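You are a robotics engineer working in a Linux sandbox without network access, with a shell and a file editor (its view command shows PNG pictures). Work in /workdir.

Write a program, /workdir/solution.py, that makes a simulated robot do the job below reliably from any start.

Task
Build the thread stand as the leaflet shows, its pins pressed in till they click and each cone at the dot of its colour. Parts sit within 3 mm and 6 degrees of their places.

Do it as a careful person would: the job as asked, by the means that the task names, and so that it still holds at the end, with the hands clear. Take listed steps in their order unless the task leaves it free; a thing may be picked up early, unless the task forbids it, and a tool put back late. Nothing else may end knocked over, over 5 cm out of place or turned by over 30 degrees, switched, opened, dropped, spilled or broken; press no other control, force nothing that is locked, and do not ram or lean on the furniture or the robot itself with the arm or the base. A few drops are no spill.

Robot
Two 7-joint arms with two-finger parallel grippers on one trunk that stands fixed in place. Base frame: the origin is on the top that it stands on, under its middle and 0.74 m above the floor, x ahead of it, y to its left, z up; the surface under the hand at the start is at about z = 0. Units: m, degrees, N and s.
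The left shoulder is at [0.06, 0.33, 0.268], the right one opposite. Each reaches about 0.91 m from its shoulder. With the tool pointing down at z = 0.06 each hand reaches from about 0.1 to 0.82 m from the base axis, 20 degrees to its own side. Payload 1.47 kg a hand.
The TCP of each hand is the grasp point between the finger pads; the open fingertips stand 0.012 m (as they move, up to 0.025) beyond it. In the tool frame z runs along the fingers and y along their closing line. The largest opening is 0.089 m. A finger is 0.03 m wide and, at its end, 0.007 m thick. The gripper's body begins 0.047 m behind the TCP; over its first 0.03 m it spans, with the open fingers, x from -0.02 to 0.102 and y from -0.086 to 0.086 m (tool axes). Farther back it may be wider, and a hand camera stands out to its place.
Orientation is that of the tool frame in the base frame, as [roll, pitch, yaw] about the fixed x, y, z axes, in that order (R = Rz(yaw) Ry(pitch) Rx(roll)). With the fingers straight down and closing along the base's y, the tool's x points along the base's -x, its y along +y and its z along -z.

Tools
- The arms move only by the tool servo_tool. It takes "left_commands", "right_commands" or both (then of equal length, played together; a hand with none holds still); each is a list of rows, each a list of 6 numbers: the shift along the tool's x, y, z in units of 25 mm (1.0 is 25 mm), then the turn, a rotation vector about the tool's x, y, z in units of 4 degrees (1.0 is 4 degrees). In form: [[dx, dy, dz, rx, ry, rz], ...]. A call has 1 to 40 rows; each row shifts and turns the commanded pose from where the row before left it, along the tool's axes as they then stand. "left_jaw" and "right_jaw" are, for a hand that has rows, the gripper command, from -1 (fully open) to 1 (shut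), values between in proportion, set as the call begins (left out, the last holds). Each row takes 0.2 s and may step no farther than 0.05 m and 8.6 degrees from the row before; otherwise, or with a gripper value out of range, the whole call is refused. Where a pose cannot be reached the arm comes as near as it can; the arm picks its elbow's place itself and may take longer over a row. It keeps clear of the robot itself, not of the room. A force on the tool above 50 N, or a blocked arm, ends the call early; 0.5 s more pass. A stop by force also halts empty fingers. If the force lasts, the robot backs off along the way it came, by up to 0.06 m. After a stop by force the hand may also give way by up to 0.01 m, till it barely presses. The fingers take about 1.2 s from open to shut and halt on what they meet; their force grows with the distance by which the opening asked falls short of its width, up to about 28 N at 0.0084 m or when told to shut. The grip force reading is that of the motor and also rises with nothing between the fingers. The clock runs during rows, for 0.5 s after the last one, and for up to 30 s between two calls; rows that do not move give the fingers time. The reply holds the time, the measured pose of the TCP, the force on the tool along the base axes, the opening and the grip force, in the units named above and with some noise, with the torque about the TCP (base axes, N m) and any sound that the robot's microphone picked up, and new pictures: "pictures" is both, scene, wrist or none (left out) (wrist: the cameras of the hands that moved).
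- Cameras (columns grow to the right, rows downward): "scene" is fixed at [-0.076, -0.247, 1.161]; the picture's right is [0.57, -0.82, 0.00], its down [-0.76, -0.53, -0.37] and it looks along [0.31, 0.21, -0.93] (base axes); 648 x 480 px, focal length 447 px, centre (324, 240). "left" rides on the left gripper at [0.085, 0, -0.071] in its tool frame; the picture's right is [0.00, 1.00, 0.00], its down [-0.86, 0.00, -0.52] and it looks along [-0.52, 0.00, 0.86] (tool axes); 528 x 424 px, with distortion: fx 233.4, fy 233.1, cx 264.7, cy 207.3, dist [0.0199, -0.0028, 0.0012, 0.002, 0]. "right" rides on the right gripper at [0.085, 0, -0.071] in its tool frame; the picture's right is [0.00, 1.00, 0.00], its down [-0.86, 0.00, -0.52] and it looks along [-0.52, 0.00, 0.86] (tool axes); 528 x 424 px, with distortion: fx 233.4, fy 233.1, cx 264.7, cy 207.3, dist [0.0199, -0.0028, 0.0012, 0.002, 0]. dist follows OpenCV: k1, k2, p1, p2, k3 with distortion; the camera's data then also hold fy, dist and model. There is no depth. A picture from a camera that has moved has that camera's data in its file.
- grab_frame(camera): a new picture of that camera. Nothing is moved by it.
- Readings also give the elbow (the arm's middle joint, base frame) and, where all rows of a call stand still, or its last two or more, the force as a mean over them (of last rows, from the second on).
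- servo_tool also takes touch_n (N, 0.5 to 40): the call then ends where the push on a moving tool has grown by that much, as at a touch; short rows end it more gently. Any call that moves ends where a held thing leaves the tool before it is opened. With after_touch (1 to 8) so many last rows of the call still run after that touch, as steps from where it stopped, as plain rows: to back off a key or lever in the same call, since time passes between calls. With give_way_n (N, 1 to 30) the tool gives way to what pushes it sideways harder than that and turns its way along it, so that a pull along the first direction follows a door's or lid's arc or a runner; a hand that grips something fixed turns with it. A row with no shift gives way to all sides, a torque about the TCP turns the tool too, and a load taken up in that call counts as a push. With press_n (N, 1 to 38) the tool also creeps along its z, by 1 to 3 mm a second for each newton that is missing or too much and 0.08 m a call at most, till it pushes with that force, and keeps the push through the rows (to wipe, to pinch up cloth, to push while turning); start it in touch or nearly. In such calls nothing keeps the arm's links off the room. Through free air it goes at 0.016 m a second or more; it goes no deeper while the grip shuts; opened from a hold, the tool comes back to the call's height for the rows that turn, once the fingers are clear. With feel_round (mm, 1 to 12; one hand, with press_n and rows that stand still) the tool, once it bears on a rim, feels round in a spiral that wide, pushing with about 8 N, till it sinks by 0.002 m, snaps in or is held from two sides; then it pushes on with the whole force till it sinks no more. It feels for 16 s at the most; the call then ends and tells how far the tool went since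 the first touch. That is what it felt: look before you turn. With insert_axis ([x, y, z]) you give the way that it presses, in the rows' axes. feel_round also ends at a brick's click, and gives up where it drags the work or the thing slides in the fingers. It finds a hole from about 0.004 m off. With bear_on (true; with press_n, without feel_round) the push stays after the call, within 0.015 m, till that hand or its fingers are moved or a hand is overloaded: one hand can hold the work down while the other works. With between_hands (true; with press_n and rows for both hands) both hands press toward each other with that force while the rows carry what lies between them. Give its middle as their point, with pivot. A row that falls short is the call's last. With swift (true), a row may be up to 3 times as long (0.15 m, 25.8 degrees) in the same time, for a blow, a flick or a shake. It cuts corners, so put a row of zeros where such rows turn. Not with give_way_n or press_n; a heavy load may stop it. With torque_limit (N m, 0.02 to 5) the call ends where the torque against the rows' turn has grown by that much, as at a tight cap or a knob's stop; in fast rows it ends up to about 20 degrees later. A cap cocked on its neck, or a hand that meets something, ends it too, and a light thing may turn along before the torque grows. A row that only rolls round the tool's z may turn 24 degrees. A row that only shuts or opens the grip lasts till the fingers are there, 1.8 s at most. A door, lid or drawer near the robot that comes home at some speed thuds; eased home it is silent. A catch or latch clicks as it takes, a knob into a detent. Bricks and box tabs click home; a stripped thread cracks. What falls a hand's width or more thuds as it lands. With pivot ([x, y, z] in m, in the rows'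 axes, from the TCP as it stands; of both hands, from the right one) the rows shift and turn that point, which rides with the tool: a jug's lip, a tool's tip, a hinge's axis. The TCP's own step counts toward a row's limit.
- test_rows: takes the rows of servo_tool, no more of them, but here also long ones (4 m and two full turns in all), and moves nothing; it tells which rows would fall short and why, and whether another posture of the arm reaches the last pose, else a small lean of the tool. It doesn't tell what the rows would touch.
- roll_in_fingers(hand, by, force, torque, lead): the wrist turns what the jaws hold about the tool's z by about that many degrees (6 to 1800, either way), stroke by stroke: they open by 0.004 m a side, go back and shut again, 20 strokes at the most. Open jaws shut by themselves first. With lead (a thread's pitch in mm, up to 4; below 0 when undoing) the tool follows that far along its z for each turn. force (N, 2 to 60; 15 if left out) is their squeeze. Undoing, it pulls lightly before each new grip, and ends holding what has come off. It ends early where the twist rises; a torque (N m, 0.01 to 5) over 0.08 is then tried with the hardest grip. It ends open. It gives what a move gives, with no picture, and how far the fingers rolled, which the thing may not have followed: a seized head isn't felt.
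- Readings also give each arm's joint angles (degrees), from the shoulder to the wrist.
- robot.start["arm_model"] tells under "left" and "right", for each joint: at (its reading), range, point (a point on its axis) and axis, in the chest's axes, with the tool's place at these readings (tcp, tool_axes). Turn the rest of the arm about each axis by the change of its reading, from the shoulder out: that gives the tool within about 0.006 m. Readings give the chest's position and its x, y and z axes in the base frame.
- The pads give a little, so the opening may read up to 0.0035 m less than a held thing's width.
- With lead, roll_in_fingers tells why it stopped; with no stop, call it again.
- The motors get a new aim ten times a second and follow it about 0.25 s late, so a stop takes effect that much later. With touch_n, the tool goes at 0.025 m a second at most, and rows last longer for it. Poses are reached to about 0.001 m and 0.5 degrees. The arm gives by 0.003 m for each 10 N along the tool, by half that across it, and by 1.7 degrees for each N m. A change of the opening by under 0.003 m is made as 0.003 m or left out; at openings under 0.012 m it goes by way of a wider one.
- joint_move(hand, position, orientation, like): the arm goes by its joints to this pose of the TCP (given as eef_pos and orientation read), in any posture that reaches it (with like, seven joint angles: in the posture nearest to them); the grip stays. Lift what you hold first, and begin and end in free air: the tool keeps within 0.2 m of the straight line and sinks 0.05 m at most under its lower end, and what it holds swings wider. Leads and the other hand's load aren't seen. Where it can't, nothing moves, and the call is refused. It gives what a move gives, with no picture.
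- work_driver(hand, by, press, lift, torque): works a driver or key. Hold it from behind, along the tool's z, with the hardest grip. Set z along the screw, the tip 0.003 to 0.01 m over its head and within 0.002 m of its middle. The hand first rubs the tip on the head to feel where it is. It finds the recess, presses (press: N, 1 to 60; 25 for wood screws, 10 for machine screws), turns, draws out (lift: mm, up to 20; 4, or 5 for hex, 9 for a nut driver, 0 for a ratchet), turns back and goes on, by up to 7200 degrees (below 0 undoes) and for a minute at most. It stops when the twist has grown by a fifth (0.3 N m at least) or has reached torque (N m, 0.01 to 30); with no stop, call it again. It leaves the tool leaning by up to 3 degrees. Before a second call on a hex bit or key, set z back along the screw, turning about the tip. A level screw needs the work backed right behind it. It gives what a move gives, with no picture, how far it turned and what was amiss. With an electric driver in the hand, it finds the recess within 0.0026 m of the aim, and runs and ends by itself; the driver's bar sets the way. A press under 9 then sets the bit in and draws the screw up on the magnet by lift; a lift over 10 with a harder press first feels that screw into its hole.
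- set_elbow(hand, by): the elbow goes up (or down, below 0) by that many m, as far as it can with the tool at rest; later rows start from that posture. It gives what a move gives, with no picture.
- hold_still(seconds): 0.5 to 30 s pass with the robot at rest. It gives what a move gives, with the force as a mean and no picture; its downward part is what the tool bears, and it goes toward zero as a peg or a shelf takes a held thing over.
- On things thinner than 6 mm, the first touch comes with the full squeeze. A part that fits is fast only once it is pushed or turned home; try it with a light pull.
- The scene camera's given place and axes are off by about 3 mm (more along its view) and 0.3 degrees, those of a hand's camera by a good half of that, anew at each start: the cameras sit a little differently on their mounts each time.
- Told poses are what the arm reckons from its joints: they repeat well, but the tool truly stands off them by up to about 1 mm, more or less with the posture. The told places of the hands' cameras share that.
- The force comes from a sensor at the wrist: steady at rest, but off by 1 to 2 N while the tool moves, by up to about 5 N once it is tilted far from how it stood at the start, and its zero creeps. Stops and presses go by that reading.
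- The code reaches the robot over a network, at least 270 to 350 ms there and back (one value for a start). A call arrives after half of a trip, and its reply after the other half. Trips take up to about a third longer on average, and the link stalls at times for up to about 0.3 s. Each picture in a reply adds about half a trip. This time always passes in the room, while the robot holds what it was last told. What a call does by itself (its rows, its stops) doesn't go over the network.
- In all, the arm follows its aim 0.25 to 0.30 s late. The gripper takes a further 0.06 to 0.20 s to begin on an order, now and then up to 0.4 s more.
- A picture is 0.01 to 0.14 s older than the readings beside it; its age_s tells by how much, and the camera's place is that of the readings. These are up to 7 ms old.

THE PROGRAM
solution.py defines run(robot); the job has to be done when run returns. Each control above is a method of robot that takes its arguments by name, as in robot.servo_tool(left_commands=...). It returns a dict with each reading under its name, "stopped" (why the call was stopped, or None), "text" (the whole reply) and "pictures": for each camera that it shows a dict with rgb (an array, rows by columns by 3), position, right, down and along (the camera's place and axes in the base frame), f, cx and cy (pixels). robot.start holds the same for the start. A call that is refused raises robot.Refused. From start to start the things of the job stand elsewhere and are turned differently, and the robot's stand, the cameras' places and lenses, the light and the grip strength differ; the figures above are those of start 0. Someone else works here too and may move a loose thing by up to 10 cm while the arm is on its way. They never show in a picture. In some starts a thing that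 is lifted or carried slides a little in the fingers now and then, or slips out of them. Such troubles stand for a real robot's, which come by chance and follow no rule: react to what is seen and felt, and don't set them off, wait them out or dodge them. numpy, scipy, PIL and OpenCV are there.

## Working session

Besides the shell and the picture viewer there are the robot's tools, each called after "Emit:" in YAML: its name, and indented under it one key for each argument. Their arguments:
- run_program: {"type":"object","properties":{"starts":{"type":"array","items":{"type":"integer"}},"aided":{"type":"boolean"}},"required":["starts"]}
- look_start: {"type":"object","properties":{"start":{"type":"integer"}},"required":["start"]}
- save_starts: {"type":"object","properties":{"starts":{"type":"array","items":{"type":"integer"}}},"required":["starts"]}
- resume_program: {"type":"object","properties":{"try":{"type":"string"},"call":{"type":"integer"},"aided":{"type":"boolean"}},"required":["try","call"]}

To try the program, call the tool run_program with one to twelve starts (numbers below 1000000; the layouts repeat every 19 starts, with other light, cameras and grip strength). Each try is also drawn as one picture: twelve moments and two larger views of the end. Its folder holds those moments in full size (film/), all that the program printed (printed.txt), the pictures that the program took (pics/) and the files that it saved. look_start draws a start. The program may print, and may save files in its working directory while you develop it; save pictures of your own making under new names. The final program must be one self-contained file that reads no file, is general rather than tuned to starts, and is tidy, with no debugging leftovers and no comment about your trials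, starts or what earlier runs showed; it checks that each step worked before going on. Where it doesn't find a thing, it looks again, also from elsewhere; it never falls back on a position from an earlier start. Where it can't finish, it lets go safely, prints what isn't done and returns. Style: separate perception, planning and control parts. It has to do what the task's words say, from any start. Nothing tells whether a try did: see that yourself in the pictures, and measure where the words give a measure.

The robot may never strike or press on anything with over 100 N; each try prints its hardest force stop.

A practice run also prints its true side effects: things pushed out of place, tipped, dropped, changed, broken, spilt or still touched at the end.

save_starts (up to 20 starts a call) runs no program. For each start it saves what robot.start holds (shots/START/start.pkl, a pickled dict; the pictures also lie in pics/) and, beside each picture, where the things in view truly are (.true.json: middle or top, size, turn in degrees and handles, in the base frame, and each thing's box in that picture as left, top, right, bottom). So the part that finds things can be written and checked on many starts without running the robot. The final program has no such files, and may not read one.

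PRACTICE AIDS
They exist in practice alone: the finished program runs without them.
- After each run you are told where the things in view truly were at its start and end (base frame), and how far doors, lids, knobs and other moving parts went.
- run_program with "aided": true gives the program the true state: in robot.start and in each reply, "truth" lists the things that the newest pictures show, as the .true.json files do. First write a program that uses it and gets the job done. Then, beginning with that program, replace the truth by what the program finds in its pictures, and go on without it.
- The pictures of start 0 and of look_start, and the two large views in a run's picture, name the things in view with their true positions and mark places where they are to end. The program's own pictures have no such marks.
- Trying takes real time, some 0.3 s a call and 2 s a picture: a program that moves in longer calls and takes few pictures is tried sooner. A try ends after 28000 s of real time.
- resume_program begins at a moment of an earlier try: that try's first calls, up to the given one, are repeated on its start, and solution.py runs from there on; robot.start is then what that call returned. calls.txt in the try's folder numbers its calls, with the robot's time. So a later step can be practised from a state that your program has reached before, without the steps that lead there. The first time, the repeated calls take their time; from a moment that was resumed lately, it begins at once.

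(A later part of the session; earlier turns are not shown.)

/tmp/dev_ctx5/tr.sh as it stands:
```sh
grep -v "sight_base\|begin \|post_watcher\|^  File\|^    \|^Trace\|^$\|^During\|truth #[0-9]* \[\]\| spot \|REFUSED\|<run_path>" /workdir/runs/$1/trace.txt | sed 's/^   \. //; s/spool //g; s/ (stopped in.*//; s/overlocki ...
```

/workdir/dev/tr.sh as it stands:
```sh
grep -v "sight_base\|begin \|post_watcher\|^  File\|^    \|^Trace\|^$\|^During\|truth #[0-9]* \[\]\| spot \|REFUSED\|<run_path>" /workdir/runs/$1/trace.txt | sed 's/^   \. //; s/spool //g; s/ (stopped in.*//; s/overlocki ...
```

Emit:
run_program:
  starts: [76,77,78,79,80,81,82,83,84,85,86,87]

```text
start 76: the program ran to its end; ended at 1070 s after 499 calls; force stops 0; side effects: none; picture: runs/018_start76/film.png
truly, at the start (base frame, m): thread stand base middle [0.245, -0.028, 0.024], turned -18.0 degrees; felt pad middle [0.245, 0.32, 0.013], turned -90.0 degrees; cone holder middle [0.42, 0.365, 0.029], turned -90.0 degrees; blue overlocking cone middle [0.142, -0.42, 0.022], turned -79.0 degrees; felt pad middle [0.245, 0.21, 0.013], turned -90.0 degrees; cone holder middle [0.42, 0.298, 0.029], turned -90.0 degrees; green overlocking cone middle [0.375, -0.415, 0.064], turned -90.0 degrees; felt pad middle [0.333, 0.32, 0.013], turned -90.0 degrees; cone holder middle [0.474, 0.454, 0.02], turned -111.0 degrees; red overlocking cone middle [0.265, -0.315, 0.064], turned -90.0 degrees; felt pad middle [0.333, 0.21, 0.013], turned -90.0 degrees; cone holder middle [0.42, 0.164, 0.029], turned -90.0 degrees; yellow overlocking cone middle [0.378, -0.345, 0.064], turned 93.0 degrees; guide mast middle [0.49, -0.385, 0.109], turned -90.0 degrees; thread guide middle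 [0.266, -0.526, 0.022], turned 18.0 degrees; spool pin middle [0.5, 0.365, 0.057], turned -90.0 degrees
truly, at the end (base frame, m): thread stand base middle [0.245, -0.027, 0.024], turned -19.0 degrees; blue overlocking cone middle [0.119, 0.02, 0.08], turned -23.0 degrees; felt pad middle [0.119, 0.021, 0.021], turned 94.0 degrees; green overlocking cone middle [0.195, -0.004, 0.08], turned -27.0 degrees; felt pad middle [0.3, -0.039, 0.021], turned 149.0 degrees; red overlocking cone middle [0.299, -0.04, 0.08], turned -68.0 degrees; felt pad middle [0.195, -0.004, 0.021], turned -146.0 degrees; yellow overlocking cone middle [0.375, -0.064, 0.08], turned 114.0 degrees; guide mast middle [0.247, -0.022, 0.117], turned -19.0 degrees; thread guide middle [0.247, -0.021, 0.214], turned 161.0 degrees; cone board middle [0.365, -0.405, 0.02], turned -90.0 degrees; thread stand leaflet middle [0.652, 0.312, 0.133], turned -90.0 degrees; pin board middle [0.364, 0.265, 0.019], turned -90.0 degrees
felt pad 2: the fingers did not close on the felt pad
felt pad 2: a felt pad is not where it was
The thread stand is built. cpu 55

start 77: the program ran to its end; ended at 962 s after 459 calls; force stops 0; side effects: none; picture: runs/018_start77/film.png
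truly, at the start (base frame, m): thread stand base middle [0.302, -0.102, 0.024], turned -17.0 degrees; felt pad middle [0.245, 0.27, 0.013], turned -90.0 degrees; cone holder middle [0.42, 0.315, 0.029], turned -90.0 degrees; blue overlocking cone middle [0.2, -0.485, 0.064], turned -161.0 degrees; felt pad middle [0.245, 0.16, 0.013], turned -90.0 degrees; cone holder middle [0.42, 0.248, 0.029], turned -90.0 degrees; green overlocking cone middle [0.345, -0.503, 0.064], turned 37.0 degrees; felt pad middle [0.333, 0.27, 0.013], turned -90.0 degrees; cone holder middle [0.471, 0.413, 0.02], turned -160.0 degrees; red overlocking cone middle [0.23, -0.368, 0.064], turned -47.0 degrees; felt pad middle [0.333, 0.16, 0.013], turned -90.0 degrees; cone holder middle [0.42, 0.114, 0.029], turned -90.0 degrees; yellow overlocking cone middle [0.387, -0.391, 0.064], turned 0.0 degrees; guide mast middle [0.481, -0.434, 0.109], turned -88.0 degrees; thread guide middle [0.338, -0.588, 0.022], turned 174.0 degrees; spool pin middle [0.5, 0.315, 0.057], turned -90.0 degrees
truly, at the end (base frame, m): thread stand base middle [0.302, -0.102, 0.024], turned -17.0 degrees; felt pad middle [0.433, -0.136, 0.021], turned 13.0 degrees; blue overlocking cone middle [0.175, -0.056, 0.08], turned -58.0 degrees; felt pad middle [0.175, -0.056, 0.021], turned -147.0 degrees; green overlocking cone middle [0.251, -0.08, 0.08], turned 100.0 degrees; felt pad middle [0.357, -0.113, 0.021], turned -147.0 degrees; red overlocking cone middle [0.356, -0.112, 0.08], turned 136.0 degrees; felt pad middle [0.252, -0.08, 0.021], turned -146.0 degrees; yellow overlocking cone middle [0.431, -0.136, 0.08], turned 121.0 degrees; guide mast middle [0.304, -0.096, 0.117], turned -17.0 degrees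; thread guide middle [0.304, -0.096, 0.214], turned 163.0 degrees; thread stand leaflet middle [0.64, 0.275, 0.133], turned -90.0 degrees; pin board middle [0.364, 0.215, 0.019], turned -90.0 degrees; cone board middle [0.356, -0.457, 0.02], turned -88.0 degrees
cone 2: the cone has slipped out of the right hand
The thread stand is built. cpu 54

start 78: the program ran to its end; ended at 968 s after 448 calls; force stops 0; side effects: none; picture: runs/018_start78/film.png
truly, at the start (base frame, m): thread stand base middle [0.282, -0.069, 0.024], turned 139.0 degrees; felt pad middle [0.245, 0.32, 0.013], turned -90.0 degrees; cone holder middle [0.42, 0.365, 0.029], turned -90.0 degrees; blue overlocking cone middle [0.205, -0.422, 0.064], turned 26.0 degrees; felt pad middle [0.245, 0.21, 0.013], turned -90.0 degrees; cone holder middle [0.494, 0.461, 0.02], turned -133.0 degrees; green overlocking cone middle [0.329, -0.419, 0.064], turned -59.0 degrees; felt pad middle [0.333, 0.32, 0.013], turned -90.0 degrees; cone holder middle [0.42, 0.231, 0.029], turned -90.0 degrees; red overlocking cone middle [0.256, -0.314, 0.064], turned -89.0 degrees; felt pad middle [0.333, 0.21, 0.013], turned -90.0 degrees; cone holder middle [0.42, 0.164, 0.029], turned -90.0 degrees; yellow overlocking cone middle [0.389, -0.328, 0.064], turned -136.0 degrees; guide mast middle [0.482, -0.379, 0.109], turned -89.0 degrees; thread guide middle [0.301, -0.59, 0.013], turned 9.0 degrees; spool pin middle [0.5, 0.365, 0.057], turned -90.0 degrees
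truly, at the end (base frame, m): thread stand base middle [0.282, -0.069, 0.024], turned 139.0 degrees; felt pad middle [0.237, -0.038, 0.021], turned 176.0 degrees; blue overlocking cone middle [0.381, -0.162, 0.08], turned -134.0 degrees; felt pad middle [0.321, -0.109, 0.021], turned 89.0 degrees; green overlocking cone middle [0.32, -0.109, 0.08], turned 0.0 degrees; felt pad middle [0.176, 0.013, 0.021], turned -174.0 degrees; red overlocking cone middle [0.238, -0.038, 0.08], turned 129.0 degrees; felt pad middle [0.382, -0.162, 0.021], turned -94.0 degrees; yellow overlocking cone middle [0.176, 0.014, 0.08], turned -97.0 degrees; guide mast middle [0.278, -0.074, 0.117], turned -40.0 degrees; thread guide middle [0.301, -0.59, 0.013], turned 9.0 degrees; thread stand leaflet middle [0.644, 0.309, 0.133], turned -90.0 degrees; cone board middle [0.358, -0.402, 0.02], turned -89.0 degrees; pin board middle [0.362, 0.266, 0.019], turned -90.0 degrees
guide: neither hand can get at a guide
guide: neither hand can get at a guide
guide: neither hand can get at a guide
Giving up: 10 attempts at the guide have failed. Not done: guide. cpu 54

start 79: the program ran to its end; ended at 1145 s after 551 calls; force stops 0; side effects: none; picture: runs/018_start79/film.png
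truly, at the start (base frame, m): thread stand base middle [0.276, -0.054, 0.024], turned -19.0 degrees; felt pad middle [0.195, 0.27, 0.013], turned -90.0 degrees; cone holder middle [0.377, 0.407, 0.02], turned 1.0 degrees; felt pad middle [0.195, 0.16, 0.013], turned -90.0 degrees; cone holder middle [0.37, 0.248, 0.029], turned -90.0 degrees; green overlocking cone middle [0.295, -0.474, 0.064], turned 6.0 degrees; felt pad middle [0.283, 0.27, 0.013], turned -90.0 degrees; cone holder middle [0.37, 0.181, 0.029], turned -90.0 degrees; red overlocking cone middle [0.215, -0.365, 0.064], turned -90.0 degrees; felt pad middle [0.283, 0.16, 0.013], turned -90.0 degrees; cone holder middle [0.37, 0.114, 0.029], turned -90.0 degrees; yellow overlocking cone middle [0.31, -0.374, 0.064], turned 4.0 degrees; guide mast middle [0.44, -0.435, 0.109], turned -90.0 degrees; thread guide middle [0.315, -0.556, 0.023], turned 0.0 degrees; spool pin middle [0.45, 0.315, 0.057], turned -90.0 degrees; spool pin middle [0.45, 0.248, 0.057], turned -90.0 degrees
truly, at the end (base frame, m): thread stand base middle [0.276, -0.054, 0.024], turned -19.0 degrees; felt pad middle [0.406, -0.091, 0.021], turned 10.0 degrees; blue overlocking cone middle [0.151, -0.005, 0.08], turned 12.0 degrees; felt pad middle [0.151, -0.005, 0.021], turned -106.0 degrees; green overlocking cone middle [0.228, -0.032, 0.08], turned 68.0 degrees; felt pad middle [0.33, -0.065, 0.021], turned 3.0 degrees; red overlocking cone middle [0.331, -0.067, 0.08], turned 112.0 degrees; felt pad middle [0.226, -0.03, 0.021], turned -129.0 degrees; yellow overlocking cone middle [0.407, -0.092, 0.08], turned 43.0 degrees; guide mast middle [0.278, -0.048, 0.117], turned -19.0 degrees; thread guide middle [0.279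, -0.048, 0.214], turned -19.0 degrees; thread stand leaflet middle [0.59, 0.275, 0.133], turned -90.0 degrees; cone board middle [0.315, -0.455, 0.02], turned -90.0 degrees; pin board middle [0.315, 0.215, 0.019], turned -90.0 degrees
felt pad 2: the felt pad has slipped out of the left hand
guide: the guide is not between the fingers
guide: a guide is not where it was
The thread stand is built. cpu 60

start 80: the program ran to its end; ended at 1035 s after 498 calls; force stops 0; side effects: none; picture: runs/018_start80/film.png
truly, at the start (base frame, m): thread stand base middle [0.283, 0.1, 0.024], turned -27.0 degrees; felt pad middle [0.245, 0.52, 0.013], turned -90.0 degrees; cone holder middle [0.491, 0.648, 0.02], turned 57.0 degrees; blue overlocking cone middle [0.116, -0.177, 0.055], turned 108.0 degrees; felt pad middle [0.245, 0.41, 0.013], turned -90.0 degrees; cone holder middle [0.42, 0.498, 0.029], turned -90.0 degrees; green overlocking cone middle [0.375, -0.215, 0.064], turned -90.0 degrees; felt pad middle [0.333, 0.52, 0.013], turned -90.0 degrees; cone holder middle [0.42, 0.431, 0.029], turned -90.0 degrees; red overlocking cone middle [0.234, -0.11, 0.064], turned 77.0 degrees; felt pad middle [0.333, 0.41, 0.013], turned -90.0 degrees; cone holder middle [0.42, 0.364, 0.029], turned -90.0 degrees; yellow overlocking cone middle [0.3, -0.193, 0.064], turned 94.0 degrees; guide mast middle [0.49, -0.185, 0.109], turned -90.0 degrees; thread guide middle [0.365, -0.306, 0.023], turned 0.0 degrees; spool pin middle [0.5, 0.565, 0.057], turned -90.0 degrees
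truly, at the end (base frame, m): thread stand base middle [0.283, 0.1, 0.024], turned -27.0 degrees; felt pad middle [0.405, 0.044, 0.021], turned -178.0 degrees; blue overlocking cone middle [0.167, 0.168, 0.08], turned -80.0 degrees; felt pad middle [0.165, 0.168, 0.021], turned -138.0 degrees; green overlocking cone middle [0.238, 0.132, 0.08], turned -17.0 degrees; felt pad middle [0.334, 0.08, 0.021], turned 87.0 degrees; red overlocking cone middle [0.336, 0.082, 0.08], turned 70.0 degrees; felt pad middle [0.236, 0.13, 0.021], turned -152.0 degrees; yellow overlocking cone middle [0.407, 0.043, 0.08], turned 87.0 degrees; guide mast middle [0.285, 0.105, 0.117], turned 153.0 degrees; thread guide middle [0.286, 0.106, 0.214], turned -27.0 degrees; pin board middle [0.365, 0.465, 0.019], turned -90.0 degrees
felt pad 3: the felt pad has slipped out of the left hand
felt pad 3: the felt pad has slipped out of the left hand
The thread stand is built. cpu 59

start 81: the program ran to its end; ended at 970 s after 451 calls; force stops 0; side effects: none; picture: runs/018_start81/film.png
truly, at the start (base frame, m): thread stand base middle [0.273, -0.044, 0.024], turned 15.0 degrees; cone holder middle [0.42, 0.365, 0.029], turned -90.0 degrees; blue overlocking cone middle [0.266, -0.428, 0.064], turned 119.0 degrees; cone holder middle [0.451, 0.505, 0.02], turned 170.0 degrees; green overlocking cone middle [0.356, -0.443, 0.064], turned -107.0 degrees; felt pad middle [0.333, 0.32, 0.013], turned -90.0 degrees; cone holder middle [0.42, 0.231, 0.029], turned -90.0 degrees; red overlocking cone middle [0.228, -0.186, 0.022], turned 0.0 degrees; felt pad middle [0.333, 0.21, 0.013], turned -90.0 degrees; cone holder middle [0.42, 0.164, 0.029], turned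 -90.0 degrees; yellow overlocking cone middle [0.386, -0.301, 0.064], turned -9.0 degrees; guide mast middle [0.49, -0.385, 0.109], turned -90.0 degrees; thread guide middle [0.365, -0.506, 0.023], turned 0.0 degrees; spool pin middle [0.5, 0.365, 0.057], turned -90.0 degrees; spool pin middle [0.5, 0.298, 0.057], turned -90.0 degrees; spool pin middle [0.5, 0.231, 0.057], turned -90.0 degrees
truly, at the end (base frame, m): thread stand base middle [0.273, -0.044, 0.024], turned 15.0 degrees; felt pad middle [0.403, -0.004, 0.021], turned -169.0 degrees; blue overlocking cone middle [0.141, -0.073, 0.08], turned -166.0 degrees; felt pad middle [0.142, -0.073, 0.021], turned -95.0 degrees; green overlocking cone middle [0.218, -0.053, 0.08], turned -32.0 degrees; felt pad middle [0.325, -0.023, 0.021], turned -134.0 degrees; red overlocking cone middle [0.325, -0.023, 0.08], turned -157.0 degrees; felt pad middle [0.219, -0.053, 0.021], turned -136.0 degrees; yellow overlocking cone middle [0.403, -0.004, 0.08], turned 26.0 degrees; guide mast middle [0.272, -0.038, 0.117], turned 15.0 degrees; thread guide middle [0.272, -0.038, 0.214], turned 15.0 degrees; thread stand leaflet middle [0.64, 0.325, 0.133], turned -90.0 degrees; cone board middle [0.365, -0.405, 0.02], turned -90.0 degrees; pin board middle [0.362, 0.265, 0.019], turned -90.0 degrees
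The thread stand is built. cpu 47

start 82: the program ran to its end; ended at 982 s after 453 calls; force stops 0; side effects: none; picture: runs/018_start82/film.png
truly, at the start (base frame, m): thread stand base middle [0.278, -0.123, 0.024], turned 79.0 degrees; felt pad middle [0.245, 0.27, 0.013], turned -90.0 degrees; cone holder middle [0.42, 0.315, 0.029], turned -90.0 degrees; blue overlocking cone middle [0.104, -0.479, 0.055], turned 7.0 degrees; felt pad middle [0.245, 0.16, 0.013], turned -90.0 degrees; cone holder middle [0.42, 0.248, 0.029], turned -90.0 degrees; green overlocking cone middle [0.308, -0.47, 0.064], turned 109.0 degrees; felt pad middle [0.333, 0.27, 0.013], turned -90.0 degrees; cone holder middle [0.428, 0.399, 0.02], turned 160.0 degrees; red overlocking cone middle [0.265, -0.365, 0.064], turned -90.0 degrees; felt pad middle [0.333, 0.16, 0.013], turned -90.0 degrees; cone holder middle [0.42, 0.114, 0.029], turned -90.0 degrees; yellow overlocking cone middle [0.396, -0.414, 0.064], turned -13.0 degrees; guide mast middle [0.49, -0.435, 0.109], turned -90.0 degrees; thread guide middle [0.365, -0.556, 0.023], turned 0.0 degrees; spool pin middle [0.5, 0.315, 0.057], turned -90.0 degrees
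truly, at the end (base frame, m): thread stand base middle [0.278, -0.123, 0.024], turned 79.0 degrees; felt pad middle [0.283, -0.068, 0.021], turned -174.0 degrees; blue overlocking cone middle [0.246, -0.254, 0.08], turned 86.0 degrees; felt pad middle [0.247, -0.254, 0.021], turned -153.0 degrees; green overlocking cone middle [0.261, -0.176, 0.08], turned 168.0 degrees; felt pad middle [0.298, 0.01, 0.021], turned -111.0 degrees; red overlocking cone middle [0.283, -0.069, 0.08], turned 89.0 degrees; felt pad middle [0.262, -0.176, 0.021], turned -151.0 degrees; yellow overlocking cone middle [0.299, 0.01, 0.08], turned 26.0 degrees; guide mast middle [0.272, -0.122, 0.117], turned -101.0 degrees; thread guide middle [0.272, -0.122, 0.214], turned 79.0 degrees; thread stand leaflet middle [0.653, 0.29, 0.133], turned -91.0 degrees; pin board middle [0.363, 0.215, 0.019], turned -90.0 degrees; cone board middle [0.365, -0.455, 0.02], turned -90.0 degrees
The thread stand is built. cpu 55

start 83: the program ran to its end; ended at 968 s after 458 calls; force stops 0; side effects: none; picture: runs/018_start83/film.png
truly, at the start (base frame, m): thread stand base middle [0.246, 0.03, 0.024], turned -157.0 degrees; felt pad middle [0.245, 0.37, 0.013], turned -90.0 degrees; cone holder middle [0.497, 0.489, 0.02], turned 92.0 degrees; blue overlocking cone middle [0.226, -0.355, 0.064], turned -154.0 degrees; felt pad middle [0.245, 0.26, 0.013], turned -90.0 degrees; cone holder middle [0.42, 0.348, 0.029], turned -90.0 degrees; green overlocking cone middle [0.375, -0.365, 0.064], turned -90.0 degrees; felt pad middle [0.333, 0.37, 0.013], turned -90.0 degrees; cone holder middle [0.42, 0.281, 0.029], turned -90.0 degrees; red overlocking cone middle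 [0.265, -0.265, 0.064], turned -90.0 degrees; felt pad middle [0.333, 0.26, 0.013], turned -90.0 degrees; cone holder middle [0.42, 0.214, 0.029], turned -90.0 degrees; yellow overlocking cone middle [0.354, -0.267, 0.064], turned 132.0 degrees; guide mast middle [0.49, -0.335, 0.109], turned -90.0 degrees; thread guide middle [0.365, -0.456, 0.023], turned 0.0 degrees; spool pin middle [0.5, 0.415, 0.057], turned -90.0 degrees
truly, at the end (base frame, m): thread stand base middle [0.246, 0.03, 0.024], turned -157.0 degrees; felt pad middle [0.198, 0.003, 0.021], turned 171.0 degrees; blue overlocking cone middle [0.373, 0.075, 0.08], turned 49.0 degrees; felt pad middle [0.299, 0.046, 0.021], turned 127.0 degrees; green overlocking cone middle [0.298, 0.046, 0.08], turned -48.0 degrees; felt pad middle [0.124, -0.027, 0.021], turned -85.0 degrees; red overlocking cone middle [0.197, 0.002, 0.08], turned -48.0 degrees; felt pad middle [0.373, 0.076, 0.021], turned -126.0 degrees; yellow overlocking cone middle [0.123, -0.027, 0.08], turned 175.0 degrees; guide mast middle [0.249, 0.025, 0.117], turned 23.0 degrees; thread guide middle [0.249, 0.025, 0.214], turned 23.0 degrees; thread stand leaflet middle [0.64, 0.375, 0.133], turned -90.0 degrees; cone board middle [0.365, -0.355, 0.02], turned -90.0 degrees; pin board middle [0.365, 0.315, 0.019], turned -90.0 degrees
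The thread stand is built. cpu 55

start 84: the program ran to its end; ended at 950 s after 442 calls; force stops 0; side effects: none; picture: runs/018_start84/film.png
truly, at the start (base frame, m): thread stand base middle [0.294, 0.09, 0.024], turned 160.0 degrees; felt pad middle [0.245, 0.52, 0.013], turned -90.0 degrees; cone holder middle [0.438, 0.634, 0.02], turned -2.0 degrees; felt pad middle [0.245, 0.41, 0.013], turned -90.0 degrees; cone holder middle [0.42, 0.498, 0.029], turned -90.0 degrees; green overlocking cone middle [0.293, -0.244, 0.064], turned -3.0 degrees; felt pad middle [0.333, 0.52, 0.013], turned -90.0 degrees; cone holder middle [0.42, 0.431, 0.029], turned -90.0 degrees; felt pad middle [0.333, 0.41, 0.013], turned -90.0 degrees; cone holder middle [0.42, 0.364, 0.029], turned -90.0 degrees; yellow overlocking cone middle [0.374, -0.168, 0.064], turned -165.0 degrees; guide mast middle [0.49, -0.185, 0.109], turned -90.0 degrees; thread guide middle [0.365, -0.306, 0.023], turned 0.0 degrees; spool pin middle [0.5, 0.565, 0.057], turned -90.0 degrees; spool pin middle [0.5, 0.498, 0.057], turned -90.0 degrees; spool pin middle [0.5, 0.431, 0.057], turned -90.0 degrees
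truly, at the end (base frame, m): thread stand base middle [0.294, 0.09, 0.024], turned 160.0 degrees; felt pad middle [0.24, 0.102, 0.021], turned 169.0 degrees; blue overlocking cone middle [0.419, 0.039, 0.08], turned -173.0 degrees; felt pad middle [0.344, 0.065, 0.021], turned 91.0 degrees; green overlocking cone middle [0.344, 0.067, 0.08], turned 38.0 degrees; felt pad middle [0.164, 0.128, 0.021], turned 153.0 degrees; red overlocking cone middle [0.241, 0.104, 0.08], turned -50.0 degrees; felt pad middle [0.419, 0.039, 0.021], turned -175.0 degrees; yellow overlocking cone middle [0.166, 0.129, 0.08], turned -145.0 degrees; guide mast middle [0.293, 0.084, 0.117], turned -20.0 degrees; thread guide middle [0.293, 0.084, 0.214], turned -20.0 degrees; pin board middle [0.366, 0.465, 0.019], turned -90.0 degrees
The thread stand is built. cpu 46

start 85: the program ran to its end; ended at 1094 s after 507 calls; force stops 0; side effects: none; picture: runs/018_start85/film.png
truly, at the start (base frame, m): thread stand base middle [0.304, 0.101, 0.024], turned 150.0 degrees; cone holder middle [0.455, 0.663, 0.02], turned 150.0 degrees; blue overlocking cone middle [0.109, -0.162, 0.055], turned -82.0 degrees; felt pad middle [0.245, 0.41, 0.013], turned -90.0 degrees; cone holder middle [0.42, 0.498, 0.029], turned -90.0 degrees; green overlocking cone middle [0.348, -0.218, 0.064], turned 98.0 degrees; felt pad middle [0.333, 0.52, 0.013], turned -90.0 degrees; cone holder middle [0.42, 0.431, 0.029], turned -90.0 degrees; red overlocking cone middle [0.265, -0.115, 0.064], turned -90.0 degrees; felt pad middle [0.333, 0.41, 0.013], turned -90.0 degrees; cone holder middle [0.42, 0.364, 0.029], turned -90.0 degrees; yellow overlocking cone middle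 [0.375, -0.115, 0.064], turned -90.0 degrees; guide mast middle [0.49, -0.185, 0.109], turned -90.0 degrees; thread guide middle [0.318, -0.334, 0.022], turned 156.0 degrees; spool pin middle [0.5, 0.565, 0.057], turned -90.0 degrees; spool pin middle [0.5, 0.498, 0.057], turned -90.0 degrees
truly, at the end (base frame, m): thread stand base middle [0.301, 0.102, 0.024], turned 150.0 degrees; felt pad middle [0.25, 0.124, 0.021], turned -177.0 degrees; blue overlocking cone middle [0.415, 0.029, 0.08], turned 48.0 degrees; felt pad middle [0.345, 0.07, 0.021], turned 77.0 degrees; green overlocking cone middle [0.346, 0.07, 0.08], turned 148.0 degrees; felt pad middle [0.181, 0.164, 0.021], turned 140.0 degrees; red overlocking cone middle [0.252, 0.124, 0.08], turned -79.0 degrees; felt pad middle [0.415, 0.031, 0.021], turned -158.0 degrees; yellow overlocking cone middle [0.18, 0.162, 0.08], turned -39.0 degrees; guide mast middle [0.298, 0.097, 0.117], turned 150.0 degrees; thread guide middle [0.298, 0.097, 0.214], turned 150.0 degrees; pin board middle [0.365, 0.465, 0.019], turned -90.0 degrees
spool pin 4: the pin does not go in
cone holder 4: the cone holder is not between the fingers
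cone holder 4: a cone holder is not where it was
The thread stand is built. cpu 66

start 86: the program ran to its end; ended at 588 s after 256 calls; force stops 0; side effects: none; picture: runs/018_start86/film.png
truly, at the start (base frame, m): thread stand base middle [0.254, -0.017, 0.024], turned -150.0 degrees; felt pad middle [0.195, 0.37, 0.013], turned -90.0 degrees; cone holder middle [0.442, 0.54, 0.02], turned 70.0 degrees; blue overlocking cone middle [0.201, -0.393, 0.064], turned 175.0 degrees; felt pad middle [0.195, 0.26, 0.013], turned -90.0 degrees; cone holder middle [0.37, 0.348, 0.029], turned -90.0 degrees; green overlocking cone middle [0.288, -0.382, 0.064], turned 29.0 degrees; felt pad middle [0.283, 0.37, 0.013], turned -90.0 degrees; cone holder middle [0.367, 0.497, 0.02], turned 133.0 degrees; felt pad middle [0.283, 0.26, 0.013], turned -90.0 degrees; cone holder middle [0.37, 0.214, 0.029], turned -90.0 degrees; yellow overlocking cone middle [0.331, -0.28, 0.064], turned -41.0 degrees; guide mast middle [0.436, -0.339, 0.109], turned -91.0 degrees; thread guide middle [0.309, -0.458, 0.023], turned -1.0 degrees; spool pin middle [0.45, 0.415, 0.057], turned -90.0 degrees; spool pin middle [0.45, 0.348, 0.057], turned -90.0 degrees
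truly, at the end (base frame, m): thread stand base middle [0.254, -0.017, 0.024], turned -150.0 degrees; felt pad middle [0.194, 0.369, 0.013], turned -90.0 degrees; cone holder middle [0.442, 0.54, 0.02], turned 70.0 degrees; blue overlocking cone middle [0.201, -0.393, 0.064], turned 175.0 degrees; felt pad middle [0.194, 0.259, 0.013], turned -90.0 degrees; cone holder middle [0.369, 0.348, 0.029], turned -90.0 degrees; green overlocking cone middle [0.288, -0.382, 0.064], turned 29.0 degrees; felt pad middle [0.282, 0.37, 0.013], turned -90.0 degrees; cone holder middle [0.367, 0.497, 0.02], turned 133.0 degrees; red overlocking cone middle [0.175, -0.264, 0.064], turned -28.0 degrees; felt pad middle [0.282, 0.26, 0.013], turned -90.0 degrees; cone holder middle [0.369, 0.214, 0.029], turned -90.0 degrees; yellow overlocking cone middle [0.331, -0.28, 0.064], turned -41.0 degrees; guide mast middle [0.436, -0.339, 0.109], turned -91.0 degrees; thread guide middle [0.309, -0.458, 0.023], turned -1.0 degrees; spool pin middle [0.216, 0.538, 0.005], turned 40.0 degrees
spool pin 4: the left hand did not get where it should (stopped in row 3 (left hand): the force on the tool ch
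spool pin 4: the left hand did not get where it should (stopped in row 3 (left hand): the force on the tool ch
spool pin 4: the left hand did not get where it should (stopped in row 3 (left hand): the force on the tool ch
Giving up: 10 attempts at the spool pin 4 have failed. Not done: spool pin 4, felt pad 1, felt pad 2, felt pad cpu 40

start 87: the program ran to its end; ended at 1045 s after 506 calls; force stops 0; side effects: none; picture: runs/018_start87/film.png
truly, at the start (base frame, m): thread stand base middle [0.25, -0.121, 0.024], turned -98.0 degrees; felt pad middle [0.245, 0.27, 0.013], turned -90.0 degrees; cone holder middle [0.449, 0.408, 0.02], turned 10.0 degrees; blue overlocking cone middle [0.245, -0.482, 0.064], turned 124.0 degrees; felt pad middle [0.245, 0.16, 0.013], turned -90.0 degrees; cone holder middle [0.42, 0.248, 0.029], turned -90.0 degrees; green overlocking cone middle [0.339, -0.487, 0.064], turned -164.0 degrees; felt pad middle [0.333, 0.27, 0.013], turned -90.0 degrees; cone holder middle [0.42, 0.181, 0.029], turned -90.0 degrees; red overlocking cone middle [0.265, -0.365, 0.064], turned -90.0 degrees; felt pad middle [0.333, 0.16, 0.013], turned -90.0 degrees; cone holder middle [0.42, 0.114, 0.029], turned -90.0 degrees; yellow overlocking cone middle [0.412, -0.355, 0.064], turned 25.0 degrees; guide mast middle [0.49, -0.435, 0.109], turned -90.0 degrees; thread guide middle [0.275, -0.576, 0.022], turned -171.0 degrees; spool pin middle [0.5, 0.315, 0.057], turned -90.0 degrees
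truly, at the end (base frame, m): thread stand base middle [0.25, -0.121, 0.024], turned -98.0 degrees; felt pad middle [0.248, -0.178, 0.021], turned -28.0 degrees; blue overlocking cone middle [0.274, 0.01, 0.08], turned -134.0 degrees; felt pad middle [0.274, 0.012, 0.021], turned -127.0 degrees; green overlocking cone middle [0.262, -0.069, 0.08], turned -103.0 degrees; felt pad middle [0.237, -0.256, 0.021], turned 165.0 degrees; red overlocking cone middle [0.248, -0.176, 0.08], turned -69.0 degrees; felt pad middle [0.263, -0.068, 0.021], turned -127.0 degrees; yellow overlocking cone middle [0.237, -0.255, 0.08], turned 125.0 degrees; guide mast middle [0.255, -0.122, 0.117], turned -98.0 degrees; thread guide middle [0.255, -0.122, 0.214], turned -98.0 degrees; thread stand leaflet middle [0.64, 0.275, 0.133], turned -90.0 degrees; pin board middle [0.365, 0.215, 0.019], turned -90.0 degrees; cone board middle [0.365, -0.455, 0.02], turned -90.0 degrees
cone 3: the cone has slipped out of the right hand
cone 4: the cone has slipped out of the right hand
The thread stand is built. cpu 61
```

```bash
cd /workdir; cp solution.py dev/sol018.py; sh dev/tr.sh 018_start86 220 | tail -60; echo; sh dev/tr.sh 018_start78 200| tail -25
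```

```text
#60 feel_to 14N left 19.7 z 0.0807 F[-1.2, -0.1, 0.4] w0.009 click
#63 sight_built pin 2v d[ 0.9  1.8 -2. ] tilt 1.4 s0.84/105
pin 1: done
#65 sight pin/in [449.7 282.3  57.6] s0.88/32 d [-0.2 -1.1  0.1] up1.00
#66 sight pin/in [449.6 282.   57.3] s0.85/64 d [-0.1 -0.3 -0.3] up1.00
#67 feel_to 5N left -0.2 z 0.0726 F[0.1, -0.1, 0.3] w0.0269
#67 take pin/in [450.1 280.9  57.2] s0.89/30 d [ 0.5 -1.2 -0.2]
#68 close_on left w0.009 g27.4 lean 0 hold (0, 0, 0.052)
#87 refit_held pin d[-1.6 -1.   0.1] r[ 0.1  0.1 -0. ] foot[-1.9 -0.1 -0.1] s0.74/115
#90 feel_to 5N left 6.2 z 0.0849 F[0.6, -0.8, -3.0] w0.009
#91 feel_to 14N left 19.7 z 0.0807 F[-0.6, 1.2, 0.4] w0.009 click
#94 sight_built pin 2v d[ 0.7  0.7 -1.8] tilt 1.3 s0.84/102
pin 2: done
#96 sight pin/in [449.4 349.3  57.5] s0.94/32 d [-0.4 -1.1  0. ] up1.00
#97 sight pin/in [449.5 348.8  57.5] s0.91/64 d [ 0.1 -0.4 -0.1] up1.00
#98 feel_to 5N left -0.8 z 0.0722 F[0.0, 0.0, 0.4] w0.0269
#98 take pin/in [449.7 347.1  57.4] s0.94/27 d [ 0.2 -1.7 -0. ]
#99 close_on left w0.009 g28.3 lean 0 hold (0, 0, 0.052)
#112 refit_held pin d[-1.8 -0.6  0.3] r[ 0.7 -0.9  0. ] foot[-2.6  1.3 -0.3] s0.79/118
#115 feel_to 5N left 6.6 z 0.0856 F[0.2, -0.4, -1.5] w0.009
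#116 feel_to 14N left 19.4 z 0.0804 F[0.0, 0.7, 0.7] w0.009 click
#119 sight_built pin 2v d[ 1.1 -0.3 -2.3] tilt 0.4 s0.80/106
pin 3: done
#121 sight pin/in [448.9 416.4  57.5] s0.92/32 d [-0.7 -0.9 -0. ] up1.00
#122 sight pin/in [448.9 416.1  57.3] s0.93/64 d [-0.  -0.3 -0.2] up1.00
#123 feel_to 5N left -0.2 z 0.0726 F[0.1, 0.2, 0.5] w0.0269
#123 take pin/in [448.7 414.4  57.2] s0.99/28 d [-0.2 -1.8 -0. ]
#124 close_on left w0.009 g28.3 lean 0 hold (0, 0, 0.052)
pin 4: the left hand did not get where it should
#131 feel_to 30N left -1.5 z 0.2115 F[0.1, 0.3, -0.1] w0.009
pin 4: the left hand did not get where it should
#139 feel_to 30N left -0.9 z 0.2109 F[0.0, 0.1, -0.6] w0.009
#140 feel_to 30N left -0.7 z 0.1613 F[-0.3, 0.4, 0.2] w0.0889
pin 4: the left hand did not get where it should
#151 feel_to 30N left -0.7 z 0.2107 F[0.3, 0.0, 0.0] w0.009
#152 feel_to 30N left 0.4 z 0.1614 F[-0.5, 0.1, 0.1] w0.0889
pin 4: the left hand did not get where it should
#163 feel_to 30N left 0.3 z 0.2097 F[0.5, 0.0, -0.7] w0.009
#164 feel_to 30N left 0.4 z 0.1612 F[-0.5, 0.3, 0.3] w0.0889
pin 4: the left hand did not get where it should
#173 feel_to 30N left 0.0 z 0.2100 F[0.5, 0.2, -0.6] w0.009
#174 feel_to 30N left -0.1 z 0.1619 F[-0.2, 0.1, 0.3] w0.0889
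pin 4: the left hand did not get where it should
#185 feel_to 30N left 0.0 z 0.2100 F[0.5, 0.0, -0.8] w0.009
#186 feel_to 30N left -0.4 z 0.1619 F[-0.1, 0.2, 0.3] w0.0889
pin 4: the left hand did not get where it should
#194 feel_to 30N left -1.1 z 0.2111 F[0.9, 0.3, -0.9] w0.009
#195 feel_to 30N left 0.4 z 0.1613 F[-0.3, 0.4, 0.3] w0.0889
pin 4: the left hand did not get where it should
#205 feel_to 30N left -1.2 z 0.2112 F[0.5, 0.0, -0.4] w0.009
#206 feel_to 30N left -0.2 z 0.1613 F[-0.2, 0.5, 0.2] w0.0889
pin 4: the left hand did not get where it should
#230 feel_to 30N left -0.8 z 0.2108 F[0.6, 0.5, -1.0] w0.009
#231 feel_to 30N left 0.3 z 0.1608 F[0.4, -0.1, 0.0] w0.0889
pin 4: the left hand did not get where it should
#239 feel_to 30N left -2.2 z 0.2122 F[0.9, 0.0, -0.9] w0.009
#240 feel_to 30N left -0.5 z 0.1614 F[0.5, -0.1, 0.1] w0.0889
Giving up: 10 attempts at the pin 4 have failed. Not done: pin 4, felt pad 1, felt pad 2, felt pad 3, felt pad 4, cone holder 1, cone holder 2, cone holder 3, cone holder 4, cone 1, cone 2, cone 3, cone 4, mast, guide.
#244 feel_to 3N left 0.7 z 0.0390 F[0.7, 1.7, -1.0] w0.009
#247 put_down [237.4 512.8  31. ]

#414 feel_to 5N left 2.0 z 0.1210 F[0.3, 0.0, -0.9] w0.0428
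#417 sight_built cone 2v d[ 0.5 -0.8  1. ] tilt 0.4 s0.83/164
cone 4: done
#419 sight mast/in [ 481.5 -378.9  109.1] s0.92/34 d [-0.5  0.7  0.1] up1.00
#420 sight mast/in [ 481.7 -379.   108.9] s0.88/68 d [ 0.2 -0.2 -0.2] up1.00
#421 feel_to 5N left -0.5 z 0.1784 F[0.3, 0.0, 0.2] w0.0264
#421 take mast/in [ 481.3 -379.   108.9] s0.90/32 d [-0.4  0.   0.1]
#422 close_on right w0.0081 g22.3 lean 0 hold (0, 0, 0.158)
#436 refit_held mast d[ 1.3 -0.5 -0.7] r[-0.  -0.8  0.7] foot[-1.  -0.4  0.7] s0.84/119
#439 feel_to 5N left -0.5 z 0.2082 F[0.2, -0.1, -0.5] w0.0081
#440 feel_to 5N left 1.9 z 0.1866 F[0.2, 0.1, 0.8] w0.0081
#443 sight_built mast 2v d[ 0.7  1.  -1.7] tilt 0.2 s0.87/80
mast: done
guide: neither hand can get at a guide
#444 feel_to 30N left 0.2 z 0.1701 F[-0.3, -0.4, -0.2] w0.0512
guide: neither hand can get at a guide
guide: neither hand can get at a guide
guide: neither hand can get at a guide
guide: neither hand can get at a guide
guide: neither hand can get at a guide
guide: neither hand can get at a guide
guide: neither hand can get at a guide
guide: neither hand can get at a guide
guide: neither hand can get at a guide
Giving up: 10 attempts at the guide have failed. Not done: guide.
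```

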